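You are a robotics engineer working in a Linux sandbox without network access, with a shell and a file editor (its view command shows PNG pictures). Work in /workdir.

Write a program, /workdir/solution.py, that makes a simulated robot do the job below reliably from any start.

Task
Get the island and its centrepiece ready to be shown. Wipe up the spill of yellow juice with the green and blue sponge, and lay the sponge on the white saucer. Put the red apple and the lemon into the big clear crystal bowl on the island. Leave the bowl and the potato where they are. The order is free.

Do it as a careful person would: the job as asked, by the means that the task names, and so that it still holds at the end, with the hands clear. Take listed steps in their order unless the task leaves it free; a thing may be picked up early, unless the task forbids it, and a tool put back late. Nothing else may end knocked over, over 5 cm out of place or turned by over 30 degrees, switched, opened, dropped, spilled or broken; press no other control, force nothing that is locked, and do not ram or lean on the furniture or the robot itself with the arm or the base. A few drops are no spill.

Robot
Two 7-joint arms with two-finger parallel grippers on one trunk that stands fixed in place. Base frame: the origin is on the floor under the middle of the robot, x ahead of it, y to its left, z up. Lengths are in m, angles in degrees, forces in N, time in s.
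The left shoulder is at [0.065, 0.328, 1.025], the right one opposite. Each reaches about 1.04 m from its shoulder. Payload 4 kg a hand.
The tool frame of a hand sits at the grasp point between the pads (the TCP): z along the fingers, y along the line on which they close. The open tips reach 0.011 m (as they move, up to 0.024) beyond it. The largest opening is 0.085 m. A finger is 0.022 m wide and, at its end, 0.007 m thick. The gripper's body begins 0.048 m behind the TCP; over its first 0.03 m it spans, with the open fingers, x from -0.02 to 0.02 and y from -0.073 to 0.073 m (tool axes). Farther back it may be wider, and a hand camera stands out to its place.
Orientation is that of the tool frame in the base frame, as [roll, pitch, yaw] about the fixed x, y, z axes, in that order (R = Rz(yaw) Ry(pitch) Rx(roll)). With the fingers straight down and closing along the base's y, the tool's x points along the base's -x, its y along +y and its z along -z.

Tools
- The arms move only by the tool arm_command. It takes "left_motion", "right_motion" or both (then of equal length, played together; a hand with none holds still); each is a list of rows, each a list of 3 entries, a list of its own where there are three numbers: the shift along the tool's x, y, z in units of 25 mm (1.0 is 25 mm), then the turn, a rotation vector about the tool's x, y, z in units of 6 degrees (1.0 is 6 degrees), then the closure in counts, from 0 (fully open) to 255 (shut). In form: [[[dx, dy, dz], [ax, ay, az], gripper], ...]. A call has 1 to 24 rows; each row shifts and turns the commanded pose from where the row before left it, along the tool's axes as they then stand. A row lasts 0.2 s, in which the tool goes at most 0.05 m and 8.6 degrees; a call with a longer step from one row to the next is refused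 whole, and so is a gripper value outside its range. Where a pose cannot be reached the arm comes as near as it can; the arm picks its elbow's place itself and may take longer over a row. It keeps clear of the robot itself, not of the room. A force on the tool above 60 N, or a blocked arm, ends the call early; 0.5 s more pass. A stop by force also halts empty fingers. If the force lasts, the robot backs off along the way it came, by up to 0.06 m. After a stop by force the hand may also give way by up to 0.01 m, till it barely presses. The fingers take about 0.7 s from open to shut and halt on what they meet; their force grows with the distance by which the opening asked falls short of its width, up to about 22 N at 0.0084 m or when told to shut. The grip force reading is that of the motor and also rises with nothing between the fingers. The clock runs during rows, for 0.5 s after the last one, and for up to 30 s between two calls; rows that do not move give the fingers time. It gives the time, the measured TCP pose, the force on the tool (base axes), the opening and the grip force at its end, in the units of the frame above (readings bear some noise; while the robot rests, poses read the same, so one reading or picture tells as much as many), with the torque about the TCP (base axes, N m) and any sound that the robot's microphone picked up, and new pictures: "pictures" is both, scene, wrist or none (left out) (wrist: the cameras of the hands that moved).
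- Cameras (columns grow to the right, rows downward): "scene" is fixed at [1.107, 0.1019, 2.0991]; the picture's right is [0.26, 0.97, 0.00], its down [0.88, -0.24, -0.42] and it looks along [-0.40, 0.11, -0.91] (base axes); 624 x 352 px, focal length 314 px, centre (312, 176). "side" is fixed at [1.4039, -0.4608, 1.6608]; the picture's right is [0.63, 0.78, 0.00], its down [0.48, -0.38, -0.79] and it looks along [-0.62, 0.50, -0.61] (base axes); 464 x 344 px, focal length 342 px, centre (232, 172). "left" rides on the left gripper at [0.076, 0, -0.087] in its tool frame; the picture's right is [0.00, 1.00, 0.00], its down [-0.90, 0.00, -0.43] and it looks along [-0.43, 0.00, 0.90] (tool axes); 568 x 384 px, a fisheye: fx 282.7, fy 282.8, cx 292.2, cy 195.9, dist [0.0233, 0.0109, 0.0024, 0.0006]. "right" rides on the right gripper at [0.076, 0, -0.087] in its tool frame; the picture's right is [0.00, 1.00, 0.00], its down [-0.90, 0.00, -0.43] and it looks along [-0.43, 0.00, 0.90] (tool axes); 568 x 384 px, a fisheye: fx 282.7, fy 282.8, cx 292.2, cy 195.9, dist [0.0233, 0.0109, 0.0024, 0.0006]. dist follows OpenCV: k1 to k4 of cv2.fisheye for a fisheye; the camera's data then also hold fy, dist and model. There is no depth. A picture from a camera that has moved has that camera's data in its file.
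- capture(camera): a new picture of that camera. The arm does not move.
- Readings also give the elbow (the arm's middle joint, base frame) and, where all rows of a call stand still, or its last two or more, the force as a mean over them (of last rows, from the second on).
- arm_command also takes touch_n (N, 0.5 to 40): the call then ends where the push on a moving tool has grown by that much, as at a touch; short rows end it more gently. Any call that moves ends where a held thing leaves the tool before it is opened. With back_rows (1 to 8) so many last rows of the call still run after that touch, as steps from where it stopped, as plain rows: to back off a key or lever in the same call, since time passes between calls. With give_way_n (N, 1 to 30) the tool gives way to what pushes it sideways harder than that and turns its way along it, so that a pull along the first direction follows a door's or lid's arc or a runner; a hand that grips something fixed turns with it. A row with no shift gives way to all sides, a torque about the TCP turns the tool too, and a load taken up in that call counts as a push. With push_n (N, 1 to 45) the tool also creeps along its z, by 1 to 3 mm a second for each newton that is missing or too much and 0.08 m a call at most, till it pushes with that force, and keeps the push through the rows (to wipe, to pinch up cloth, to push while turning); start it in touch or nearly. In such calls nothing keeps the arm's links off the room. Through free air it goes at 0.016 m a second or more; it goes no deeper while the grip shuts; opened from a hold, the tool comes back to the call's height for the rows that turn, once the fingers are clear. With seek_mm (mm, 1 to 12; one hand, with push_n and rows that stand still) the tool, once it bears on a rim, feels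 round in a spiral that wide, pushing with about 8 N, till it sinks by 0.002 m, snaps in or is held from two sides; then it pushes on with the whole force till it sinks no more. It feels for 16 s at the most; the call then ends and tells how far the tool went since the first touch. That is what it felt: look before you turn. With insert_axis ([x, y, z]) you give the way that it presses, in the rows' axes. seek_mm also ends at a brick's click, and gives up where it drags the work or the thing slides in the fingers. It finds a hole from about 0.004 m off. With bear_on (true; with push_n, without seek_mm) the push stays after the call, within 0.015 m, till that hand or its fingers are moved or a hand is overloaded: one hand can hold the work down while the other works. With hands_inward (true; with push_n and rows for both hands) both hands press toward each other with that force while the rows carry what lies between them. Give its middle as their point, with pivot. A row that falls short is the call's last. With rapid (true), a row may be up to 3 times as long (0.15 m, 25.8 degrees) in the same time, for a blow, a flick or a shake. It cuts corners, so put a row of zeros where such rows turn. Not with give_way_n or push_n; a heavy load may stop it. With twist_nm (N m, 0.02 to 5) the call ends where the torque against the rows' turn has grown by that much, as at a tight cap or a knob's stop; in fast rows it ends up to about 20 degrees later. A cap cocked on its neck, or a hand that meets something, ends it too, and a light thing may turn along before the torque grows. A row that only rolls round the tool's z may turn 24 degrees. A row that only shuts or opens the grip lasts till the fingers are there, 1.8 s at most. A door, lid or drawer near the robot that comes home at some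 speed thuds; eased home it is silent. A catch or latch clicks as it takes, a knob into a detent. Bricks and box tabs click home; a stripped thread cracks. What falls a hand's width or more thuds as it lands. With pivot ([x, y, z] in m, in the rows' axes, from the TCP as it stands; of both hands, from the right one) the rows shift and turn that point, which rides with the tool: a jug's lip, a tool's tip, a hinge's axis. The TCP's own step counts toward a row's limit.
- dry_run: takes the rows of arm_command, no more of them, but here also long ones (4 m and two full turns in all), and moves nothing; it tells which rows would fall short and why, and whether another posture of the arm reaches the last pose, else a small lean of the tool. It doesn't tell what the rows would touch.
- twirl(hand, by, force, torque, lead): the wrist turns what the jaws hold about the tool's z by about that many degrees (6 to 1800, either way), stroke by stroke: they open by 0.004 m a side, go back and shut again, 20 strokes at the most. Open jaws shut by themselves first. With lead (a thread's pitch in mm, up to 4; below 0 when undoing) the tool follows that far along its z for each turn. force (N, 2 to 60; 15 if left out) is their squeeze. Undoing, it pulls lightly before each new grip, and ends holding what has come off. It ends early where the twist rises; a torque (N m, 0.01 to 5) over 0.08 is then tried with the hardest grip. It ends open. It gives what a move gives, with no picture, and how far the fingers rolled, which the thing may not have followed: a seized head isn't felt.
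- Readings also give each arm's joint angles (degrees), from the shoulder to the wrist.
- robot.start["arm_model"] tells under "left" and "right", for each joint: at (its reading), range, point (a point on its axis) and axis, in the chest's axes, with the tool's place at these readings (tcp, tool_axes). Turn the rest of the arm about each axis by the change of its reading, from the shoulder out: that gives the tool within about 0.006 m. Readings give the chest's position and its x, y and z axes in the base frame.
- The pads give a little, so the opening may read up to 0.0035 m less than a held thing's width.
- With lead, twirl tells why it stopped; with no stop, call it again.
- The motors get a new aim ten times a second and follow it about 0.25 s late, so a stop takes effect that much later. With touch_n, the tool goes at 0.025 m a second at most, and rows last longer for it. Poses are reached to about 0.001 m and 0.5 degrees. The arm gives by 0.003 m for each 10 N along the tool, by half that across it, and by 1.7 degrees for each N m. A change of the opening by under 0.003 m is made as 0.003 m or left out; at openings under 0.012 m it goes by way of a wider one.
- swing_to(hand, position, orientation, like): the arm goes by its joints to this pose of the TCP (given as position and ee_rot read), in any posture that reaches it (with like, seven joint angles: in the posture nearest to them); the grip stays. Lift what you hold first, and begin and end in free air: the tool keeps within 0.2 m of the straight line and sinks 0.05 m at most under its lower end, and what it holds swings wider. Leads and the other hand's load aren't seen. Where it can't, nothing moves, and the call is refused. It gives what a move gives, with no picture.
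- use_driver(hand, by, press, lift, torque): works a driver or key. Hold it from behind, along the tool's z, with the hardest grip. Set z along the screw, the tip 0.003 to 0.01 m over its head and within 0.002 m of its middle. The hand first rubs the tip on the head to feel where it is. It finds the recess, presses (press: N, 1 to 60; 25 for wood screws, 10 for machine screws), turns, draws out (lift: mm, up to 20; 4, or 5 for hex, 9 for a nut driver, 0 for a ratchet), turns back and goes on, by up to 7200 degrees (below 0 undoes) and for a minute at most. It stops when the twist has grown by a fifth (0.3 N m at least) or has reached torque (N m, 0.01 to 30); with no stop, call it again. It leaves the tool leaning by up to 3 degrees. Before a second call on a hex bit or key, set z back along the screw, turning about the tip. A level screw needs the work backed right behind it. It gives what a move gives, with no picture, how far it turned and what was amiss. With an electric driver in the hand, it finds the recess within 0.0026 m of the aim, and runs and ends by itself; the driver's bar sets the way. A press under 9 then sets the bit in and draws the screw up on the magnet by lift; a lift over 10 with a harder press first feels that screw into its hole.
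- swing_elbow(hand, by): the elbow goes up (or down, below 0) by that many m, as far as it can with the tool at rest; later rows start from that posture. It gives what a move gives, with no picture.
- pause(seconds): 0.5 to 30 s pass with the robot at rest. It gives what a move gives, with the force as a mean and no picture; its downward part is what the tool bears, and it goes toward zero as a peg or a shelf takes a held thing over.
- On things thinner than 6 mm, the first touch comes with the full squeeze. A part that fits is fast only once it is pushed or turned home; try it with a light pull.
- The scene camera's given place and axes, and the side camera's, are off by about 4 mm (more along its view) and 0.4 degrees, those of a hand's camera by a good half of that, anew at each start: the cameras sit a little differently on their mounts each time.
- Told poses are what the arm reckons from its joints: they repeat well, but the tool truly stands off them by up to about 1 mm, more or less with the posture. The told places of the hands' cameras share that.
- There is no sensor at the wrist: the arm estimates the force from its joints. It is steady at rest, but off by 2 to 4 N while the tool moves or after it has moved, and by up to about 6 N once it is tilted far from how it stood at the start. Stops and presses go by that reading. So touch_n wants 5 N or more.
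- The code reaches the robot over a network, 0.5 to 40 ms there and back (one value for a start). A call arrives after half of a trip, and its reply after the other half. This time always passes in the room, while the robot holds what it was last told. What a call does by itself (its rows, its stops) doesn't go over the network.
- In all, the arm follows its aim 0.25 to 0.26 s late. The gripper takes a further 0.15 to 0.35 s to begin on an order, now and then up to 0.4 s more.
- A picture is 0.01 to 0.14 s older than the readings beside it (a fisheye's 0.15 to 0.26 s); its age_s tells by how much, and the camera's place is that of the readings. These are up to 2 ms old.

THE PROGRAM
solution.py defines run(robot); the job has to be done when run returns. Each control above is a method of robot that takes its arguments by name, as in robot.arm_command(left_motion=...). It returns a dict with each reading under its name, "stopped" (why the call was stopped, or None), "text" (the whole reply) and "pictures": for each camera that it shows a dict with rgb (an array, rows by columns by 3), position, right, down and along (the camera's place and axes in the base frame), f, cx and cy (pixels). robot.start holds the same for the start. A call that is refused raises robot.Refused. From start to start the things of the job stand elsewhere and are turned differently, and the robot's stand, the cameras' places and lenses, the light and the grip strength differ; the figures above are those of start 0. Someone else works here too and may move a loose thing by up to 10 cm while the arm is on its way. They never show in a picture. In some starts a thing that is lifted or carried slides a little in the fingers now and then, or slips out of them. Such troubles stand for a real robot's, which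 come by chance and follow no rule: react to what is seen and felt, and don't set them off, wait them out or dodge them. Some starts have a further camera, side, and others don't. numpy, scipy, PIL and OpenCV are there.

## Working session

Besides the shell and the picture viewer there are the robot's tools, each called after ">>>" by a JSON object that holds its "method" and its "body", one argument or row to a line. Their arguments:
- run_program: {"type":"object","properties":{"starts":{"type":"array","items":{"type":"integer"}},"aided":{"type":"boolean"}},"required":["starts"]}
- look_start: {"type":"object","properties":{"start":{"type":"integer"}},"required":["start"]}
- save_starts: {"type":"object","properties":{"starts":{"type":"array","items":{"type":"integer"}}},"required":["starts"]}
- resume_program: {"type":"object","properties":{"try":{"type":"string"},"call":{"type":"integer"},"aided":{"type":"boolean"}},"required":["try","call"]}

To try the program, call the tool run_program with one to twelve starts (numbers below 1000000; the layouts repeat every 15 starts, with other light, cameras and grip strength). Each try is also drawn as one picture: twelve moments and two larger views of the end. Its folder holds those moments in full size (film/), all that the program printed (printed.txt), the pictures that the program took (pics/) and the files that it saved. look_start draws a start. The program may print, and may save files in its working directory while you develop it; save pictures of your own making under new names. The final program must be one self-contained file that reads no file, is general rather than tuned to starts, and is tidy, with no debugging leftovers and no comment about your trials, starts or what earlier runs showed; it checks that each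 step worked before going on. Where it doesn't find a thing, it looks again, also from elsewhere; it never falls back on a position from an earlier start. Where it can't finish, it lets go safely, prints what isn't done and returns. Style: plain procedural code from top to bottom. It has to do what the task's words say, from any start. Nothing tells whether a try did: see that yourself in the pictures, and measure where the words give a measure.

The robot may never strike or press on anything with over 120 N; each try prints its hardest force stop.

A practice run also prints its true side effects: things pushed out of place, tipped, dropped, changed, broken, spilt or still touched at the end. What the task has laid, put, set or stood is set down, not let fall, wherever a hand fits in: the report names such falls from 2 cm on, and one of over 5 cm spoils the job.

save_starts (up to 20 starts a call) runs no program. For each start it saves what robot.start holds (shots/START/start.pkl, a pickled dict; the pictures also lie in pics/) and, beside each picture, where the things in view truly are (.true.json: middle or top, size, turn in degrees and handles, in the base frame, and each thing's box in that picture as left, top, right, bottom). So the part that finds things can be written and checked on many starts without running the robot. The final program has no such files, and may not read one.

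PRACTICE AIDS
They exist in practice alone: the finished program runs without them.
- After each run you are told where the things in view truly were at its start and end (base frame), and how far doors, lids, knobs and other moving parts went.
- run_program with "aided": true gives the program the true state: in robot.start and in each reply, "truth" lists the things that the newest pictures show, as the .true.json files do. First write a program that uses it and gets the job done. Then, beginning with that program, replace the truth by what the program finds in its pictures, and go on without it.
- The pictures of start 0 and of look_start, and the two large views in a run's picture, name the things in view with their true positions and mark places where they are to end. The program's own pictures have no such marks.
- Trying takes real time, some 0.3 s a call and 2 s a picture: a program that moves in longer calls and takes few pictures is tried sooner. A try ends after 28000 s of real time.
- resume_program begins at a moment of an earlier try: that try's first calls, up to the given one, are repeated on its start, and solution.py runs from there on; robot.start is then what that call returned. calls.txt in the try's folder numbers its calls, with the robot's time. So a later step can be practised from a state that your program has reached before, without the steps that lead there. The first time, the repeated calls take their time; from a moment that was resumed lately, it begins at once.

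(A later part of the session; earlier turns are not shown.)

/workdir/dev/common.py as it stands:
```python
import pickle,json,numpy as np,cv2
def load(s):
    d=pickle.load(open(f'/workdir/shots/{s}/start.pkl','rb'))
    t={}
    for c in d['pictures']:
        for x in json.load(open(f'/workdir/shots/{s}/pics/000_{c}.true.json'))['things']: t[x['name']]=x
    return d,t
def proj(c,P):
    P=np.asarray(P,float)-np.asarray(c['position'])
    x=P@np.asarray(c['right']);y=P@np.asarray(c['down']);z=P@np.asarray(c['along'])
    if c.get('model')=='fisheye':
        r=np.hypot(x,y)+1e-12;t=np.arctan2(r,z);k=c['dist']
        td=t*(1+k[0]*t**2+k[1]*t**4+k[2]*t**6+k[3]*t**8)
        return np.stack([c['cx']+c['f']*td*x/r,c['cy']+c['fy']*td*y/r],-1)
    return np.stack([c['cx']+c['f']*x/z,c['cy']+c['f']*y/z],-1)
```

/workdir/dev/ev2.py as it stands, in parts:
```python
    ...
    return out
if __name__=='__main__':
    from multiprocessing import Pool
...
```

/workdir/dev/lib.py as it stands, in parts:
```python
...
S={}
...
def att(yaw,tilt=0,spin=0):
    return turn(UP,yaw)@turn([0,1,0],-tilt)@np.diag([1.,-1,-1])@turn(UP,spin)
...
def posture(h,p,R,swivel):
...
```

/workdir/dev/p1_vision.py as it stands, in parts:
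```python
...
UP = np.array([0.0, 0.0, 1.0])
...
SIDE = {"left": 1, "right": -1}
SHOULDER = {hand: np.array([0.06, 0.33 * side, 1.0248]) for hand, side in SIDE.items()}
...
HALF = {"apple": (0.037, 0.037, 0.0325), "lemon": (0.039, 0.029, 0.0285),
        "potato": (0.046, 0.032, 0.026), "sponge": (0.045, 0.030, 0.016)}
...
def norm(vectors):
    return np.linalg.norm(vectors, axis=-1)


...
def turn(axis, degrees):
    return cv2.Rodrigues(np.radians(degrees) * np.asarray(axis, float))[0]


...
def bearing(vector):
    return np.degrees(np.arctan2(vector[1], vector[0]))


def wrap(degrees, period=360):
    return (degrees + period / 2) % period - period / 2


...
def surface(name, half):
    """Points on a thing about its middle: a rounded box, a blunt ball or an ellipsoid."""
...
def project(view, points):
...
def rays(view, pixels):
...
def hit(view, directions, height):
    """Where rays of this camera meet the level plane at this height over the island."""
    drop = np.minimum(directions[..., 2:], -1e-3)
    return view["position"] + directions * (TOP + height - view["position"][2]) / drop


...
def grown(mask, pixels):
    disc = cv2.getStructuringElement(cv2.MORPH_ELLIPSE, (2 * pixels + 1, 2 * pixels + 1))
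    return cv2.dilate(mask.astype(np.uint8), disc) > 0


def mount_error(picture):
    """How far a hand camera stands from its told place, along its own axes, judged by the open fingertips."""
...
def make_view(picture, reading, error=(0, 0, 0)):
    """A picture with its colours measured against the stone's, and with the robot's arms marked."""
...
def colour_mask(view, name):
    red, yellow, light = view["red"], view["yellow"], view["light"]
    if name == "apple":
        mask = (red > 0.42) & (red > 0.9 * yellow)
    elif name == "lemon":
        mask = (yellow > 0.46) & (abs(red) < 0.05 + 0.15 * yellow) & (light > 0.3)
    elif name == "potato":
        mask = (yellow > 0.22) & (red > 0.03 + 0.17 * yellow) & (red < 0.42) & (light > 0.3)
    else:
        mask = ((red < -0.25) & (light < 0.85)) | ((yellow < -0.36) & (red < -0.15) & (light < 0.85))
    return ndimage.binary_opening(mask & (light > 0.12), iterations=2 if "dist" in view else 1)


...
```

```bash
cd /workdir/dev; python - <<'E'
from common import *
import numpy as np
for s in range(15):
    st,T=load(s)
    print(s, 'L',np.round(st['left_position'],2),'R',np.round(st['right_position'],2))
    for k,v in T.items():
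        print('   ',k,{a:(np.round(b,3).tolist() if not isinstance(b,(str,dict)) else b) for a,b in v.items() if a in('centre','top','size','yaw')})
st,T=load(0)
print(st.keys()); print(st['arm_model']); print(st['text'])
E
```

```text
0 L [0.37 0.34 1.13] R [ 0.37 -0.34  1.13]
    sponge {'centre': [0.649, 0.157, 0.941]}
    saucer {'centre': [1.003, -0.112, 0.935], 'size': [0.15, 0.148, 0.02], 'yaw': 72.0}
    apple {'centre': [0.573, 0.298, 0.958], 'size': [0.075, 0.075, 0.065], 'yaw': -90.0}
    crystal bowl {'centre': [0.933, 0.41, 1.07], 'size': [0.356, 0.259, 0.29], 'yaw': -146.0}
    lemon {'centre': [0.354, 0.265, 0.953], 'size': [0.084, 0.058, 0.057], 'yaw': 66.0}
1 L [0.37 0.34 1.13] R [ 0.37 -0.34  1.13]
    sponge {'centre': [0.289, 0.139, 0.941]}
    saucer {'centre': [0.303, -0.172, 0.935], 'size': [0.15, 0.148, 0.02], 'yaw': -16.0}
    apple {'centre': [0.424, 0.46, 0.958], 'size': [0.075, 0.075, 0.065], 'yaw': 157.0}
    crystal bowl {'centre': [1.0, 0.18, 1.07], 'size': [0.356, 0.259, 0.29], 'yaw': 169.0}
    lemon {'centre': [0.524, 0.399, 0.953], 'size': [0.084, 0.058, 0.057], 'yaw': -93.0}
    potato {'centre': [0.578, -0.09, 0.951], 'size': [0.092, 0.064, 0.052], 'yaw': -180.0}
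2 L [0.37 0.34 1.13] R [ 0.37 -0.34  1.13]
    sponge {'centre': [0.3, 0.223, 0.941]}
    saucer {'centre': [0.399, -0.068, 0.935], 'size': [0.15, 0.148, 0.02], 'yaw': -78.0}
    apple {'centre': [0.456, 0.511, 0.958], 'size': [0.075, 0.075, 0.065], 'yaw': 158.0}
    crystal bowl {'centre': [1.0, 0.18, 1.07], 'size': [0.356, 0.259, 0.29], 'yaw': 169.0}
    lemon {'centre': [0.351, 0.401, 0.953], 'size': [0.084, 0.058, 0.057], 'yaw': -113.0}
    potato {'centre': [0.567, -0.09, 0.951], 'size': [0.092, 0.064, 0.052], 'yaw': -180.0}
3 L [0.37 0.34 1.13] R [ 0.37 -0.34  1.13]
    sponge {'centre': [0.501, -0.518, 0.941]}
    saucer {'centre': [0.325, -0.739, 0.935], 'size': [0.15, 0.148, 0.02], 'yaw': -162.0}
    apple {'centre': [0.267, -0.195, 0.958], 'size': [0.075, 0.075, 0.065], 'yaw': -64.0}
    crystal bowl {'centre': [0.95, -0.37, 1.07], 'size': [0.356, 0.259, 0.29], 'yaw': 169.0}
    lemon {'centre': [0.574, -0.046, 0.953], 'size': [0.084, 0.058, 0.057], 'yaw': -138.0}
    potato {'centre': [0.563, -0.64, 0.951], 'size': [0.092, 0.064, 0.052], 'yaw': -180.0}
4 L [0.37 0.34 1.13] R [ 0.37 -0.34  1.13]
    sponge {'centre': [0.259, -0.345, 0.941]}
    saucer {'centre': [0.225, -0.817, 0.935], 'size': [0.15, 0.148, 0.02], 'yaw': -91.0}
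    apple {'centre': [0.233, -0.203, 0.958], 'size': [0.075, 0.075, 0.065], 'yaw': -155.0}
    crystal bowl {'centre': [0.95, -0.37, 1.07], 'size': [0.356, 0.259, 0.29], 'yaw': 169.0}
    lemon {'centre': [0.431, -0.171, 0.953], 'size': [0.084, 0.058, 0.057], 'yaw': 53.0}
    potato {'centre': [0.533, -0.64, 0.951], 'size': [0.092, 0.064, 0.052], 'yaw': -180.0}
5 L [0.37 0.33 1.13] R [ 0.37 -0.34  1.13]
    sponge {'centre': [0.491, -0.107, 0.941]}
    saucer {'centre': [0.82, -0.346, 0.935], 'size': [0.15, 0.148, 0.02], 'yaw': 71.0}
    apple {'centre': [0.416, 0.033, 0.958], 'size': [0.075, 0.075, 0.065], 'yaw': -72.0}
    crystal bowl {'centre': [0.933, 0.41, 1.07], 'size': [0.356, 0.259, 0.29], 'yaw': -146.0}
    lemon {'centre': [0.478, 0.165, 0.953], 'size': [0.084, 0.058, 0.057], 'yaw': -32.0}
6 L [0.37 0.33 1.13] R [ 0.37 -0.34  1.13]
    sponge {'centre': [0.533, -0.08, 0.941]}
    saucer {'centre': [0.366, -0.168, 0.935], 'size': [0.15, 0.148, 0.02], 'yaw': 11.0}
    apple {'centre': [0.566, 0.495, 0.958], 'size': [0.075, 0.075, 0.065], 'yaw': 170.0}
    crystal bowl {'centre': [1.0, 0.18, 1.07], 'size': [0.356, 0.259, 0.29], 'yaw': 169.0}
    lemon {'centre': [0.595, 0.314, 0.953], 'size': [0.084, 0.058, 0.057], 'yaw': 104.0}
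    potato {'centre': [0.65, -0.147, 0.951], 'size': [0.092, 0.064, 0.052], 'yaw': -180.0}
7 L [0.37 0.34 1.13] R [ 0.37 -0.34  1.13]
    sponge {'centre': [0.441, -0.109, 0.941]}
    saucer {'centre': [0.674, -0.287, 0.935], 'size': [0.15, 0.148, 0.02], 'yaw': -29.0}
    apple {'centre': [0.642, 0.28, 0.958], 'size': [0.075, 0.075, 0.065], 'yaw': 4.0}
    crystal bowl {'centre': [1.0, 0.18, 1.07], 'size': [0.356, 0.259, 0.29], 'yaw': 169.0}
    lemon {'centre': [0.416, 0.323, 0.953], 'size': [0.084, 0.058, 0.057], 'yaw': -149.0}
8 L [0.37 0.34 1.13] R [ 0.16 -0.66  1.13]
    sponge {'centre': [0.388, -0.694, 0.941]}
    saucer {'centre': [0.729, -0.8, 0.935], 'size': [0.15, 0.148, 0.02], 'yaw': 161.0}
    apple {'centre': [0.424, -0.232, 0.958], 'size': [0.075, 0.075, 0.065], 'yaw': 129.0}
    crystal bowl {'centre': [0.95, -0.37, 1.07], 'size': [0.356, 0.259, 0.29], 'yaw': 169.0}
    lemon {'centre': [0.381, -0.052, 0.953], 'size': [0.084, 0.058, 0.057], 'yaw': -108.0}
9 L [0.37 0.33 1.13] R [ 0.37 -0.34  1.13]
    sponge {'centre': [0.857, -0.049, 0.941]}
    saucer {'centre': [1.007, -0.153, 0.935], 'size': [0.15, 0.148, 0.02], 'yaw': 102.0}
    apple {'centre': [0.298, 0.161, 0.958], 'size': [0.075, 0.075, 0.065], 'yaw': 92.0}
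    crystal bowl {'centre': [0.933, 0.41, 1.07], 'size': [0.356, 0.259, 0.29], 'yaw': -146.0}
    lemon {'centre': [0.577, 0.378, 0.953], 'size': [0.084, 0.058, 0.057], 'yaw': 95.0}
10 L [0.37 0.34 1.13] R [ 0.37 -0.34  1.13]
    sponge {'centre': [0.34, -0.608, 0.941]}
    saucer {'centre': [0.383, -0.833, 0.935], 'size': [0.15, 0.148, 0.02], 'yaw': 64.0}
    apple {'centre': [0.392, -0.169, 0.958], 'size': [0.075, 0.075, 0.065], 'yaw': -96.0}
    crystal bowl {'centre': [0.95, -0.37, 1.07], 'size': [0.356, 0.259, 0.29], 'yaw': 169.0}
    lemon {'centre': [0.477, -0.288, 0.953], 'size': [0.084, 0.058, 0.057], 'yaw': -163.0}
11 L [0.37 0.34 1.13] R [ 0.37 -0.34  1.13]
    sponge {'centre': [0.318, -0.063, 0.941]}
    saucer {'centre': [0.459, -0.287, 0.935], 'size': [0.15, 0.148, 0.02], 'yaw': 82.0}
    apple {'centre': [0.331, 0.184, 0.958], 'size': [0.075, 0.075, 0.065], 'yaw': -89.0}
    crystal bowl {'centre': [1.0, 0.18, 1.07], 'size': [0.356, 0.259, 0.29], 'yaw': 169.0}
    lemon {'centre': [0.508, 0.535, 0.953], 'size': [0.084, 0.058, 0.057], 'yaw': 38.0}
    potato {'centre': [0.527, -0.09, 0.951], 'size': [0.092, 0.064, 0.052], 'yaw': -180.0}
12 L [0.37 0.34 1.13] R [ 0.17 -0.66  1.13]
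    sponge {'centre': [0.607, -0.446, 0.941]}
    saucer {'centre': [0.396, -0.787, 0.935], 'size': [0.15, 0.148, 0.02], 'yaw': -80.0}
    apple {'centre': [0.415, -0.097, 0.958], 'size': [0.075, 0.075, 0.065], 'yaw': 104.0}
    crystal bowl {'centre': [0.95, -0.37, 1.07], 'size': [0.356, 0.259, 0.29], 'yaw': 169.0}
    lemon {'centre': [0.598, -0.17, 0.953], 'size': [0.084, 0.058, 0.057], 'yaw': -166.0}
13 L [0.37 0.34 1.13] R [ 0.37 -0.34  1.13]
    sponge {'centre': [0.484, -0.158, 0.941]}
    saucer {'centre': [0.766, -0.422, 0.935], 'size': [0.15, 0.148, 0.02], 'yaw': 35.0}
    apple {'centre': [0.418, 0.107, 0.958], 'size': [0.075, 0.075, 0.065], 'yaw': 32.0}
    crystal bowl {'centre': [0.933, 0.41, 1.07], 'size': [0.356, 0.259, 0.29], 'yaw': -146.0}
    lemon {'centre': [0.287, 0.129, 0.953], 'size': [0.084, 0.058, 0.057], 'yaw': -58.0}
14 L [0.37 0.34 1.13] R [ 0.37 -0.34  1.13]
    sponge {'centre': [0.271, -0.506, 0.941]}
    saucer {'centre': [0.23, -0.709, 0.935], 'size': [0.15, 0.148, 0.02], 'yaw': 92.0}
    apple {'centre': [0.51, -0.084, 0.958], 'size': [0.075, 0.075, 0.065], 'yaw': 119.0}
    crystal bowl {'centre': [0.95, -0.37, 1.07], 'size': [0.356, 0.259, 0.29], 'yaw': 169.0}
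    lemon {'centre': [0.234, -0.199, 0.953], 'size': [0.084, 0.058, 0.057], 'yaw': 107.0}
    potato {'centre': [0.527, -0.64, 0.951], 'size': [0.092, 0.064, 0.052], 'yaw': -180.0}
dict_keys(['stopped', 'text', 'time_s', 'left_position', 'left_ee_rot', 'left_contact_force', 'left_moment', 'left_gripper_width', 'left_grasp_force', 'left_joint angles', 'left_elbow', 'right_position', 'right_ee_rot', 'right_contact_force', 'right_moment', 'right_gripper_width', 'right_grasp_force', 'right_joint angles', 'right_elbow', 'chest position', 'chest axes', 'pictures', 'arm_model'])
{'left': {'at': [108.09, -31.98, 67.3, 92.84, 29.8, 99.33, 141.03], 'range': [[-175.0, 175.0], [-126.0, 126.0], [-175.0, 175.0], [2.0, 145.0], [-175.0, 175.0], [-117.0, 117.0], [-175.0, 175.0]], 'point': [[0.06, 0.33, -0.1284], [0.0651, 0.3283, 0.0], [0.1058, 0.4323, 0.1784], [0.1365, 0.5342, 0.36], [0.2923, 0.4006, 0.3969], [0.3734, 0.3346, 0.4141], [0.3734, 0.3348, 0.2466]], 'axis': [[0.0, 0.0, -1.0], [0.9506, -0.3105, 0.0], [0.1645, 0.5035, 0.8482], [0.6097, 0.6241, -0.4887], [0.7663, -0.6218, 0.162], [0.6299, 0.7767, 0.0019], [0.0011, 0.0016, -1.0]], 'slides': [False, False, False, False, False, False, False], 'tcp': [0.3736, 0.335, 0.1046], 'tool_axes': [[-1.0, 0.0012, -0.0011], [0.0012, 1.0, 0.0016], [0.0011, 0.0016, -1.0]]}, 'right': {'at': [116.86, -42.02, 59.98, 92.73, 37.39, 107.39, 128.17], 'range': [[-175.0, 175.0], [-126.0, 126.0], [-175.0, 175.0], [2.0, 145.0], [-175.0, 175.0], [-117.0, 117.0], [-175.0, 175.0]], 'point': [[0.06, -0.33, -0.1284], [0.0648, -0.3276, 0.0], [0.1341, -0.4503, 0.1563], [0.193, -0.5737, 0.3163], [0.3112, -0.4151, 0.3823], [0.3735, -0.3355, 0.414], [0.3734, -0.3353, 0.2466]], 'axis': [[0.0, 0.0, 1.0], [-0.8921, -0.4518, 0.0], [-0.3024, 0.5971, -0.743], [-0.737, 0.3478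, 0.5796], [-0.5894, -0.7504, -0.2991], [-0.7864, 0.6177, 0.0001], [-0.0001, -0.0003, 1.0]], 'slides': [False, False, False, False, False, False, False], 'tcp': [0.3734, -0.3353, 0.1045], 'tool_axes': [[-1.0, -0.0004, -0.0001], [-0.0004, 1.0, 0.0003], [0.0001, 0.0003, -1.0]]}}
time_s: 0.0
left_position: [0.3736, 0.3352, 1.1294]
left_ee_rot: [179.9, 0.1, 179.9]
left_contact_force: [0.0, 0.0, 0.0]
left_moment: [0.0, 0.0, 0.0]
left_gripper_width: 0.0852
left_grasp_force: 0.0
left_joint angles: [108.1, -32.0, 67.3, 92.8, 29.8, 99.3, 141.0]
left_elbow: [0.136, 0.5342, 1.3849]
right_position: [0.3735, -0.3354, 1.1293]
right_ee_rot: [-180.0, 0.0, 180.0]
right_contact_force: [0.0, 0.0, 0.0]
right_moment: [0.0, 0.0, 0.0]
right_gripper_width: 0.0852
right_grasp_force: 0.1
right_joint angles: [116.9, -42.0, 60.0, 92.7, 37.4, 107.4, 128.2]
right_elbow: [0.1931, -0.5741, 1.3409]
chest position: [0.0, 0.0002, 1.0248]
chest axes: [[1.0, 0.0, 0.0], [0.0, 1.0, 0.0], [0.0, 0.0, 1.0]]
```

View /workdir/start0/pics/000_side.png

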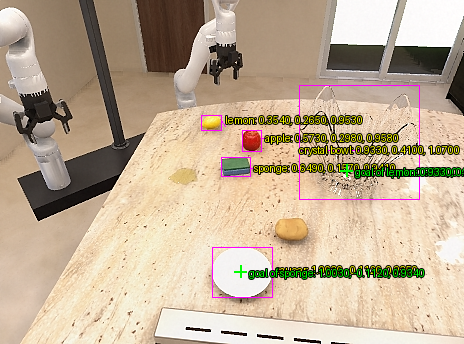

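```bash
cd /workdir/dev; cat ev5.py; cat > col3.py <<'E'
from common import *
from p1_vision import *
import sys
# colour statistics inside vs outside true sponge silhouette
def one(s):
    d,t=load(s);out=[]
    k=np.array(t['sponge']['corners'])[:,:2];y=bearing(max((k[1]-k[0],k[2]-k[1]),key=norm))
    P=np.array(t['sponge']['centre'])+surface('sponge',HALF['sponge'])@turn(UP,y).T
    for c in d['pictures']:
        v=make_view(d['pictures'][c],d,mount_error(d['pictures'][c]) if c in SIDE else (0,0,0))
        m=np.zeros(v['red'].shape,np.uint8)
        if ((P-v['position'])@v['axes'][2]).min()>0.02: cv2.fillConvexPoly(m,cv2.convexHull(project(v,P).astype(np.int32)),1)
        ins=ndimage.binary_erosion(m,iterations=4 if c in SIDE else 2)&v['open'];ou=~grown(m,10)
        rows,cols=m.shape
        g=hit(v,rays(v,np.moveaxis(np.mgrid[:rows,:cols][::-1],0,-1)),0);ou&=norm(g[...,:2])<1.6
        F=np.dstack([v['red'],v['yellow'],v['light']])
        o=F[ou];o=o[(o[:,0]<-.06)|(o[:,1]<-.15)]
        out.append((s,c,F[ins][::3],o[::5]))
    return out
if __name__=='__main__':
    from multiprocessing import Pool
    cv2.setNumThreads(1)
    R=[x for o in Pool(2).imap(one,range(0,80,1)) for x in o]
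    pickle.dump(R,open('/tmp/col3.pkl','wb'))
    ims=[]
    for grp in (('left','right'),('scene','side')):
        I=np.vstack([r[2] for r in R if r[1] in grp]);O=np.vstack([r[3] for r in R if r[1] in grp])
        row=[]
        for lo,hi in((.12,.25),(.25,.4),(.4,.6),(.6,.85)):
            im=np.zeros((320,320,3),np.uint8)
            for ch,A in((1,I),(2,O)):
                A=A[(A[:,2]>lo)&(A[:,2]<=hi)]
                h=np.histogram2d(A[:,1],A[:,0],bins=160,range=[(-1,.6),(-1,.6)])[0]
                im[...,ch]=cv2.resize(np.clip(np.log1p(h)*50,0,255),(320,320),interpolation=0)
            for g in np.arange(-1,.6,.2):
                u=int((g+1)*200);im[u,::4]=160;im[::4,u]=160;cv2.putText(im,'%.1f'%g,(u,10),0,.3,(255,255,255));cv2.putText(im,'%.1f'%g,(0,u),0,.3,(255,255,255))
            cv2.putText(im,'%s L%.2f-%.2f'%(grp[0],lo,hi),(20,310),0,.4,(255,255,255));row.append(im)
        ims.append(np.hstack(row))
    cv2.imwrite('o.png',np.vstack(ims))
E
time python col3.py
```

```text
from common import load
from p1_vision import *
L=[]
for s in range(80):
    d,t=load(s)
    for c in('left','right'):
        p=d['pictures'][c];v=make_view(p,d,mount_error(p))
        for n in('lemon','sponge'):
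            m=colour_mask(v,n)
            for o in outlines(m,2500):
                if o.min()>4 and o[:,0].max()<560 and o[:,1].max()<232:
                    f=fit_outline(v,o,n,HALF[n],0);e=norm(f['place'][:2]-t[n]['centre'][:2])*1000
                    im=p['rgb'][:,:,::-1].copy();cv2.polylines(im,[o],True,(0,0,255))
                    u=tuple(map(float,project(v,np.array(t[n]['centre']))));im=cv2.resize(cv2.getRectSubPix(im,(140,140),u),(280,280));cv2.putText(im,'%d %s %.1f'%(s,c,e),(2,15),0,.5,(255,0,0))
                    k=grown(m,12)&(v['yellow']<-.15)&(v['light']<.8)
                    L.append((n,e,im,(s,c,[np.median(v[x][k]).round(2).item() for x in('red','yellow','light')]) if k.any() else 0))
L.sort(key=lambda x:-x[1]);a=[x for x in L if x[0]=='sponge'];b=[x for x in L if x[0]=='lemon'];print([x[3] for x in a[:10]],[round(x[1]) for x in a])
cv2.imwrite('o.png',np.vstack([np.hstack([x[2] for x in a[:5]]),np.hstack([x[2] for x in b[:5]])]))
real	0m12.810s
user	0m21.582s
sys	0m1.496s
```

View /workdir/dev/o.png

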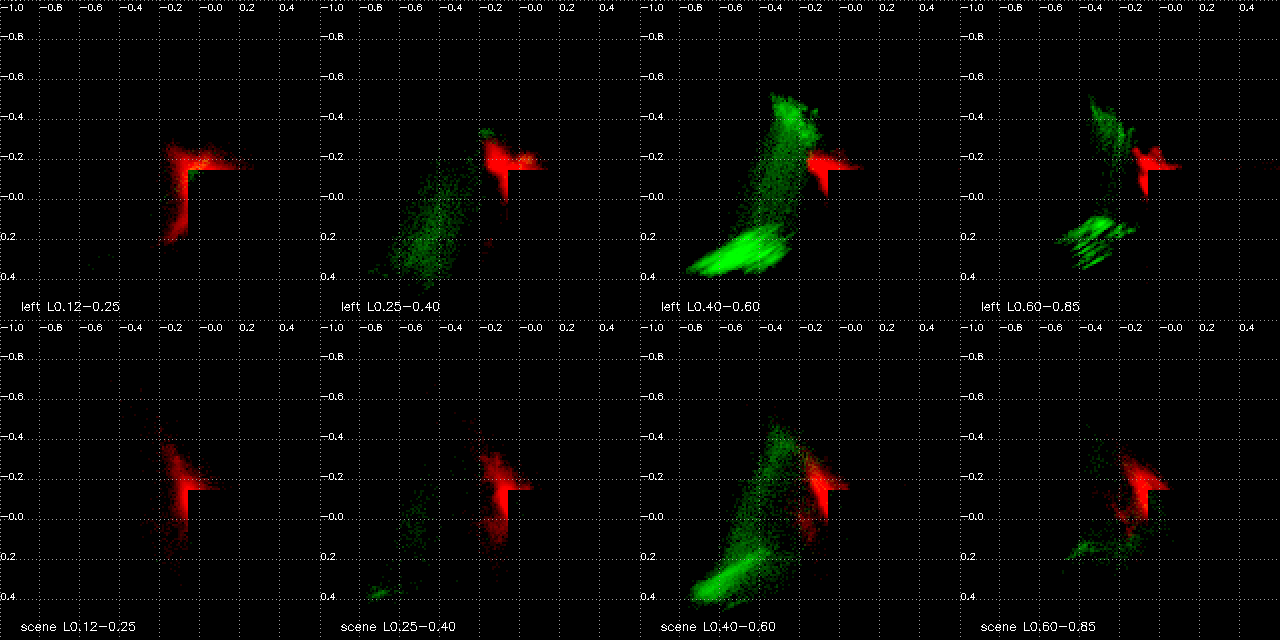

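```bash
cd /workdir/dev; python - <<'E'
s=open('p1_vision.py').read()
s=s.replace('''        mask = ((red < -0.25) & (light < 0.85)) | ((yellow < -0.36) & (red < -0.15) & (light < 0.85))
''','''        sure = ((red < -0.25) | ((yellow < -0.36) & (red < -0.15))) & (light > 0.2) & (light < 0.85)
        pale = (((red < -0.14) & (yellow > 0.03)) | (red < -0.2) | ((yellow < -0.26) & (red < -0.09))) & (light > 0.36)
        mask = ndimage.binary_propagation(ndimage.binary_opening(sure), mask=sure | pale)
''')
open('p1_vision.py','w').write(s)
E
python ev5.py; python ev2.py left,right "range(80)"; python ev2.py scene "range(80)"
```

```text
[(61, 'left', [-0.1899999976158142, -0.3499999940395355, 0.49000000953674316]), (44, 'right', [-0.14000000059604645, -0.3499999940395355, 0.5]), (40, 'right', [-0.28999999165534973, -0.4300000071525574, 0.5400000214576721]), (59, 'right', [-0.20999999344348907, -0.41999998688697815, 0.49000000953674316]), (10, 'right', [-0.25999999046325684, -0.4000000059604645, 0.5199999809265137]), (1, 'left', [-0.20000000298023224, -0.3499999940395355, 0.5199999809265137]), (76, 'left', [-0.2199999988079071, -0.3799999952316284, 0.49000000953674316]), (46, 'left', [-0.23000000417232513, -0.3799999952316284, 0.49000000953674316]), (17, 'left', [-0.15000000596046448, -0.2800000011920929, 0.44999998807907104]), (77, 'left', [-0.1899999976158142, -0.2800000011920929, 0.4300000071525574])] [4, 4, 3, 3, 3, 3, 3, 2, 2, 2, 2, 2, 2, 2, 2, 2, 2, 2, 2, 2, 1, 1, 1, 1, 1]
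apple 78 err pct [2.  5.3] worst [(42, 'left', 10, 0, 14.9), (35, 'right', 9, 0, 10.2), (27, 'left', 8, 0, 15.0), (5, 'right', 7, 0, 10.7), (50, 'right', 7, 0, 11.7), (74, 'left', 7, 0, 9.9), (59, 'left', 6, 0, 10.1)]
    doubt 0 3 19 err med/max 1.0 3.0 yaw max 0.0
    doubt 3 4.5 22 err med/max 1.0 3.0 yaw max 0.0
    doubt 4.5 7 19 err med/max 1.0 5.0 yaw max 0.0
    doubt 7 20 18 err med/max 4.5 10.0 yaw max 0.0
lemon 82 err pct [3. 6.] worst [(56, 'left', 8, 7, 10.1), (26, 'left', 7, 8, 9.8), (38, 'left', 7, 2, 10.1), (63, 'left', 7, 14, 11.4), (20, 'left', 6, -14, 7.3), (41, 'left', 6, 7, 11.4), (48, 'left', 6, 12, 12.2)]
    doubt 0 3 10 err med/max 4.0 4.0 yaw max 5.0
    doubt 3 4.5 17 err med/max 2.0 5.0 yaw max 6.0
    doubt 4.5 7 32 err med/max 3.0 6.0 yaw max 40.0
    doubt 7 20 23 err med/max 5.0 8.0 yaw max 15.0
spill 92 err pct [ 7. 13.] worst [(20, 'left', 20, 0, 33), (28, 'left', 17, 0, 32), (43, 'left', 17, 0, 34), (45, 'left', 16, 0, 36), (75, 'left', 16, 0, 37), (73, 'left', 15, 0, 32), (24, 'left', 14, 0, 39)]
potato 53 err pct [ 6.  11.8] worst [(16, 'right', 15, 0, 12.1), (31, 'right', 15, 0, 12.0), (76, 'right', 15, 0, 8.8), (1, 'right', 14, 0, 8.3), (61, 'right', 14, 0, 9.2), (2, 'right', 12, 0, 7.8), (17, 'left', 11, 0, 10.9)]
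    doubt 4.5 7 12 err med/max 3.0 6.0 yaw max 0.0
    doubt 7 20 41 err med/max 7.0 15.0 yaw max 0.0
sponge 79 err pct [ 2. 11.] worst [(48, 'right', 22, -81, 10.7), (63, 'right', 22, -81, 10.4), (66, 'right', 20, 6, 11.0), (78, 'right', 18, -81, 9.3), (3, 'right', 17, -81, 8.9), (18, 'right', 16, -80, 8.7), (33, 'right', 13, -80, 8.8)]
    doubt 0 3 3 err med/max 1.0 2.0 yaw max 1.0
    doubt 3 4.5 25 err med/max 2.0 4.0 yaw max 1.0
    doubt 4.5 7 20 err med/max 2.0 3.0 yaw max 4.0
    doubt 7 20 31 err med/max 4.0 22.0 yaw max 81.0
saucer 61 err pct [2. 6.] worst [(5, 'left', 10, 0, 0.63), (52, 'left', 10, 0, 0.82), (7, 'left', 9, 0, 0.9), (35, 'left', 8, 0, 0.63), (67, 'left', 7, 0, 0.87), (28, 'left', 6, 0, 0.57), (73, 'left', 6, 0, 0.57)]
apple 79 err pct [ 7. 13.] worst [(1, 'scene', 22, 0, 8.0), (7, 'scene', 20, 0, 9.0), (22, 'scene', 20, 0, 8.5), (55, 'scene', 19, 0, 8.7), (18, 'scene', 18, 0, 13.3), (4, 'scene', 15, 0, 8.3), (64, 'scene', 15, 0, 8.2)]
    doubt 7 20 79 err med/max 7.0 22.0 yaw max 0.0
lemon 79 err pct [ 7.  14.4] worst [(1, 'scene', 22, 0, 6.2), (22, 'scene', 22, -3, 8.0), (18, 'scene', 20, -9, 7.9), (55, 'scene', 18, -1, 7.1), (64, 'scene', 18, 1, 6.5), (4, 'scene', 17, 0, 6.7), (7, 'scene', 17, -11, 9.7)]
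    doubt 4.5 7 17 err med/max 8.0 22.0 yaw max 7.0
    doubt 7 20 62 err med/max 6.5 22.0 yaw max 16.0
sponge 74 err pct [ 8. 15.] worst [(1, 'scene', 31, 0, 8.2), (22, 'scene', 20, 2, 10.7), (40, 'scene', 19, 0, 11.4), (55, 'scene', 18, 1, 9.2), (32, 'scene', 17, 1, 12.9), (4, 'scene', 16, 0, 8.1), (7, 'scene', 16, 0, 7.1)]
    doubt 4.5 7 12 err med/max 6.0 12.0 yaw max 1.0
    doubt 7 20 62 err med/max 9.0 31.0 yaw max 4.0
saucer 80 err pct [ 8. 15.] worst [(1, 'scene', 30, 0, 0.98), (4, 'scene', 23, 0, 0.97), (22, 'scene', 19, 0, 0.96), (7, 'scene', 18, 0, 0.85), (40, 'scene', 18, 0, 0.99), (55, 'scene', 17, 0, 0.96), (42, 'scene', 15, 0, 0.98)]
spill 80 err pct [ 9.5 18. ] worst [(22, 'scene', 32, 0, 36), (19, 'scene', 29, 0, 14), (1, 'scene', 23, 0, 52), (64, 'scene', 21, 0, 38), (40, 'scene', 20, 0, 51), (4, 'scene', 19, 0, 34), (55, 'scene', 19, 0, 48)]
potato 38 err pct [ 7.  14.3] worst [(1, 'scene', 22, 0, 8.9), (4, 'scene', 21, 0, 10.0), (64, 'scene', 16, 0, 9.6), (18, 'scene', 15, 0, 7.8), (66, 'scene', 14, 0, 10.3), (19, 'scene', 13, 0, 12.1), (32, 'scene', 13, 0, 9.1)]
    doubt 4.5 7 7 err med/max 5.0 9.0 yaw max 0.0
    doubt 7 20 31 err med/max 8.0 22.0 yaw max 0.0
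```

View /workdir/dev/o.png

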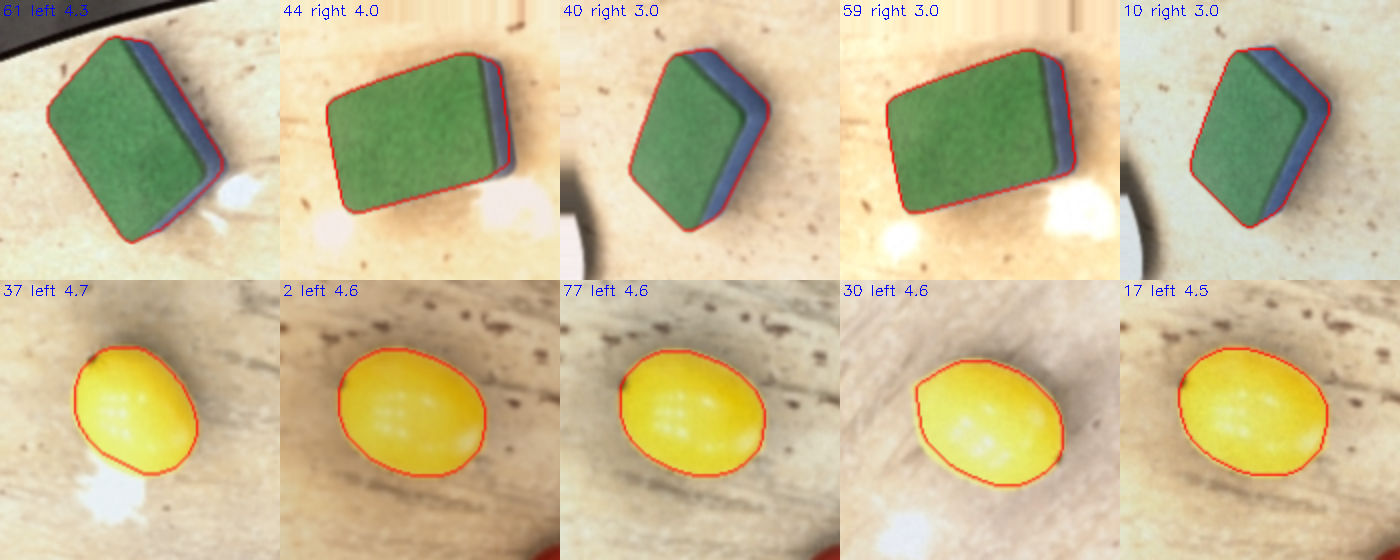

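```bash
cd /workdir/dev
python - <<'E'
from common import *
from p1_vision import *
import lib
print({tuple(load(s)[0]['chest position']) for s in range(0,80,3)})
for s in range(15):
    d,t=load(s);k=np.array(t['sponge']['corners'])[:,:2];y=bearing(max((k[1]-k[0],k[2]-k[1]),key=norm))
    print(s,'scene',np.round(d['pictures']['scene']['position'],2),*['%s r%.2f rel%4d sau%.2f|'%(h,norm((t['sponge']['centre']-SHOULDER[h])[:2]),wrap(y-bearing(t['sponge']['centre']-SHOULDER[h]),180),norm((t['saucer']['centre']-SHOULDER[h])[:2])) for h in SIDE])
d,t=load(0);lib.S['model']=d['arm_model'];lib.S['chest']=np.array(d['chest position'])
for h,s in SIDE.items():
    for p in ((.2,.68*s,1.15),(.25,.66*s,1.15),(.4,0,1.06),(.23,.2*s,.96),(.25,-.2*s,1.06)):
        p=np.array(p);print(h,p,[lib.posture(h,p,lib.att(bearing(p-SHOULDER[h])),w*s).round().tolist() for w in(0,-15)])
E
grep -h "swing\|go" ../runs/007_start3/printed.txt | sed -E 's/ M \[[^]]*\]//; s/ F \[[^]]*\]//' | cut -c1-230; cat ../runs/007_start3/calls.txt | head -8
```

```text
{(-0.0001, -0.0002, 1.0249), (-0.0001, 0.0002, 1.0248), (0.0001, 0.0001, 1.0247), (-0.0, -0.0001, 1.0247), (-0.0, -0.0002, 1.0249), (0.0, 0.0002, 1.0248), (0.0001, 0.0, 1.0248), (-0.0001, -0.0, 1.025), (-0.0002, 0.0001, 1.0248), (0.0001, -0.0001, 1.0249), (-0.0003, 0.0002, 1.0247), (-0.0001, 0.0, 1.0249), (0.0004, -0.0002, 1.0248), (0.0002, 0.0, 1.025), (-0.0, -0.0, 1.0249), (-0.0002, -0.0, 1.0248), (0.0001, -0.0, 1.0246), (-0.0002, -0.0001, 1.0249), (0.0001, 0.0001, 1.0249), (0.0001, 0.0, 1.025), (-0.0, 0.0, 1.0248), (-0.0002, 0.0002, 1.0248)}
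0 scene [1.11 0.1  2.1 ] left r0.61 rel  76 sau1.04| right r0.76 rel  20 sau0.97|
1 scene [0.81 0.43 2.16] left r0.30 rel  69 sau0.56| right r0.52 rel -33 sau0.29|
2 scene [0.98 0.01 2.24] left r0.26 rel -45 sau0.52| right r0.60 rel  43 sau0.43|
3 scene [ 0.9  -0.33  2.24] left r0.96 rel -85 sau1.10| right r0.48 rel  55 sau0.49|
4 scene [0.48 0.17 2.26] left r0.70 rel  45 sau1.16| right r0.20 rel -24 sau0.51|
5 scene [ 0.82 -0.04  2.19] left r0.61 rel -84 sau1.02| right r0.49 rel  22 sau0.76|
6 scene [0.93 0.25 2.16] left r0.63 rel  34 sau0.58| right r0.54 rel -34 sau0.35|
7 scene [ 0.78 -0.42  2.22] left r0.58 rel  -4 sau0.87| right r0.44 rel -83 sau0.62|
8 scene [ 0.62 -0.21  2.24] left r1.08 rel  -5 sau1.31| right r0.49 rel -29 sau0.82|
9 scene [0.78 0.21 2.25] left r0.88 rel  57 sau1.06| right r0.85 rel  12 sau0.96|
10 scene [ 1.08 -0.3   2.24] left r0.98 rel  28 sau1.21| right r0.39 rel   0 sau0.60|
11 scene [0.84 0.   2.16] left r0.47 rel -26 sau0.73| right r0.37 rel  51 sau0.40|
12 scene [0.67 0.18 2.2 ] left r0.95 rel  73 sau1.17| right r0.56 rel  30 sau0.57|
13 scene [ 0.77 -0.06  2.25] left r0.65 rel  28 sau1.03| right r0.46 rel -42 sau0.71|
14 scene [ 0.93 -0.22  2.26] left r0.86 rel  -8 sau1.05| right r0.27 rel -44 sau0.42|
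left [0.2  0.68 1.15] [[-68.0, 9.0, -0.0, 78.0, 0.0, 93.0, -0.0], [-108.0, 12.0, -52.0, 78.0, 10.0, 94.0, -11.0]]
left [0.25 0.66 1.15] [[-60.0, 9.0, -0.0, 77.0, 0.0, 94.0, -0.0], [-99.0, 13.0, -51.0, 77.0, 10.0, 94.0, -11.0]]
left [0.4  0.   1.06] [[44.0, 23.0, -0.0, 75.0, 0.0, 82.0, -0.0], [25.0, 25.0, -30.0, 75.0, 12.0, 83.0, -10.0]]
left [0.23 0.2  0.96] [[-143.0, 7.0, 180.0, 130.0, 0.0, 57.0, -0.0], [-79.0, 12.0, -127.0, 130.0, 12.0, 58.0, -18.0]]
left [ 0.25 -0.2   1.06] [[70.0, 36.0, -0.0, 53.0, 0.0, 91.0, -0.0], [61.0, 37.0, -21.0, 53.0, 13.0, 92.0, -8.0]]
right [ 0.2  -0.68  1.15] [[-68.0, 9.0, 0.0, 78.0, -0.0, 93.0, 0.0], [-108.0, 12.0, -52.0, 78.0, 10.0, 94.0, -11.0]]
right [ 0.25 -0.66  1.15] [[-60.0, 9.0, 0.0, 77.0, -0.0, 94.0, 0.0], [-98.0, 13.0, -50.0, 77.0, 10.0, 94.0, -11.0]]
right [0.4  0.   1.06] [[44.0, 23.0, 0.0, 75.0, -0.0, 82.0, 0.0], [25.0, 25.0, -30.0, 75.0, 12.0, 83.0, -10.0]]
right [ 0.23 -0.2   0.96] [[-143.0, 7.0, -180.0, 130.0, -0.0, 57.0, 0.0], [-79.0, 12.0, -127.0, 130.0, 12.0, 58.0, -18.0]]
right [0.25 0.2  1.06] [[70.0, 36.0, 0.0, 53.0, -0.0, 91.0, 0.0], [61.0, 37.0, -21.0, 53.0, 13.0, 92.0, -8.0]]
swing [ 20.  44. -31.  34.  21. 105.   5.] t 10.2 [0.5745, -0.0455, 1.1032] [179.9, 0.3, 42.2] w 0.0853 0.1 q [21.8, 44.5, -26.3, 32.3, 19.0, 105.8, 6.3] E [0.3341, -0.227, 1.327] stop None
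go[ 0.574 -0.046  1.023] t 12.2 [0.5736, -0.0459, 1.0225] [-179.8, 0.0, 41.8] w 0.0853 0.2 q [17.2, 43.4, -29.1, 51.1, 19.3, 89.4, 2.3] E [0.3361, -0.251, 1.3331] stop None
go[ 0.574 -0.046  0.96 ] t 13.4 [0.5748, -0.0457, 0.9593] [179.9, -0.3, 41.7] w 0.0853 0.1 q [16.2, 44.7, -28.3, 60.5, 20.0, 78.8, 0.7] E [0.3441, -0.254, 1.3259] stop None
go[ 0.574 -0.046  1.073] t 19.4 [0.5743, -0.0456, 1.0727] [179.9, -0.1, 41.8] w 0.0555 3.6 q [19.6, 43.1, -27.6, 41.4, 18.8, 98.4, 4.3] E [0.3309, -0.24, 1.334] stop None
go[ 0.907  -0.3578  1.2022] t 23.3 [0.9071, -0.3575, 1.2015] [-177.9, -46.6, -5.1] w 0.0555 3.4 q [-2.6, 55.9, -15.3, 5.8, 15.4, 71.9, -3.2] E [0.4069, -0.3509, 1.262] stop None
go[ 0.9808 -0.3722  0.9955] t 32.6 [0.9815, -0.3728, 0.9987] [-178.2, -44.0, -4.8] w 0.0555 3.8 q [-3.4, 72.7, -14.7, 4.8, 14.4, 58.6, -1.9] E [0.46, -0.3591, 1.151] stop None
go[ 0.907  -0.3578  1.2022] t 37.5 [0.9074, -0.3572, 1.203] [-178.0, -46.6, -5.3] w 0.0664 0.0 q [-1.9, 57.6, -16.0, 1.5, 16.6, 74.3, -2.9] E [0.4139, -0.3472, 1.2521] stop None
go[ 0.7071 -0.3497  1.2022] t 39.9 [0.7068, -0.3508, 1.2012] [-178.0, -46.8, -5.3] w 0.0664 0.0 q [-15.1, 16.0, -18.7, 78.0, 11.7, 40.3, -10.9] E [0.1682, -0.3651, 1.4299] stop None
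go[ 0.267 -0.195  1.108] t 43.9 [0.2659, -0.1965, 1.1095] [-180.0, -0.3, 33.5] w 0.0664 0.1 q [-12.1, -11.3, -34.4, 102.5, -6.4, 86.6, 12.0] E [-0.0251, -0.318, 1.437] stop None
go[ 0.267 -0.195  1.028] t 46.4 [0.266, -0.1944, 1.0285] [-179.9, 0.2, 33.1] w 0.0853 0.1 q [-10.9, -7.5, -37.7, 115.1, -4.9, 71.1, 8.1] E [0.0009, -0.3251, 1.441] stop None
go[ 0.267 -0.195  0.965] t 47.5 [0.2672, -0.1952, 0.9647] [-179.9, 0.1, 33.1] w 0.0853 0.1 q [-9.4, -1.5, -40.5, 124.1, -1.2, 57.2, 2.7] E [0.0441, -0.334, 1.445] stop None
go[ 0.267 -0.195  1.078] t 53.0 [0.2667, -0.1953, 1.0783] [-179.9, -0.3, 33.1] w 0.0736 15.1 q [-10.4, -10.2, -34.5, 107.6, -5.9, 80.6, 10.4] E [-0.018, -0.322, 1.438] stop None
go[ 0.908  -0.3587  1.2052] t 57.7 [0.9078, -0.3585, 1.2048] [-178.2, -47.2, -6.5] w 0.0736 14.9 q [-2.2, 55.5, -16.8, 6.5, 18.7, 71.1, -5.4] E [0.4049, -0.349, 1.265] stop None
go[ 0.9819 -0.3731  0.9985] t 65.0 [0.9621, -0.3691, 1.0563] [-178.0, -45.7, -6.5] w 0.0736 14.5 q [-4.8, 62.6, -18.0, 18.9, 20.5, 53.7, -7.8] E [0.4311, -0.3668, 1.22] stop stopped in row 13 (right hand): the force on the tool ch
    ["stopped in row 13 (right hand): the force on the tool changed by as much as was asked; the commanded pose now lies on the row's line, as far along as the tool got"]
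go[ 0.908  -0.3587  1.2052] t 70.2 [0.9083, -0.3587, 1.2051] [-177.8, -47.0, -6.6] w 0.0853 0.1 q [-1.6, 57.6, -18.5, 1.4, 20.2, 74.1, -4.3] E [0.4139, -0.346, 1.2519] stop None
go[ 0.7084 -0.3456  1.2052] t 73.2 [0.7087, -0.3453, 1.2055] [-177.8, -47.1, -6.6] w 0.0853 0.1 q [-14.7, 16.2, -20.2, 77.3, 15.1, 41.1, -15.1] E [0.1698, -0.3648, 1.429] stop None
1 10.2 s swing_to
2 11.1 s arm_command
3 12.2 s arm_command
4 12.3 s capture
5 13.4 s arm_command
6 14.7 s arm_command
7 16.2 s arm_command
8 18.2 s arm_command
```

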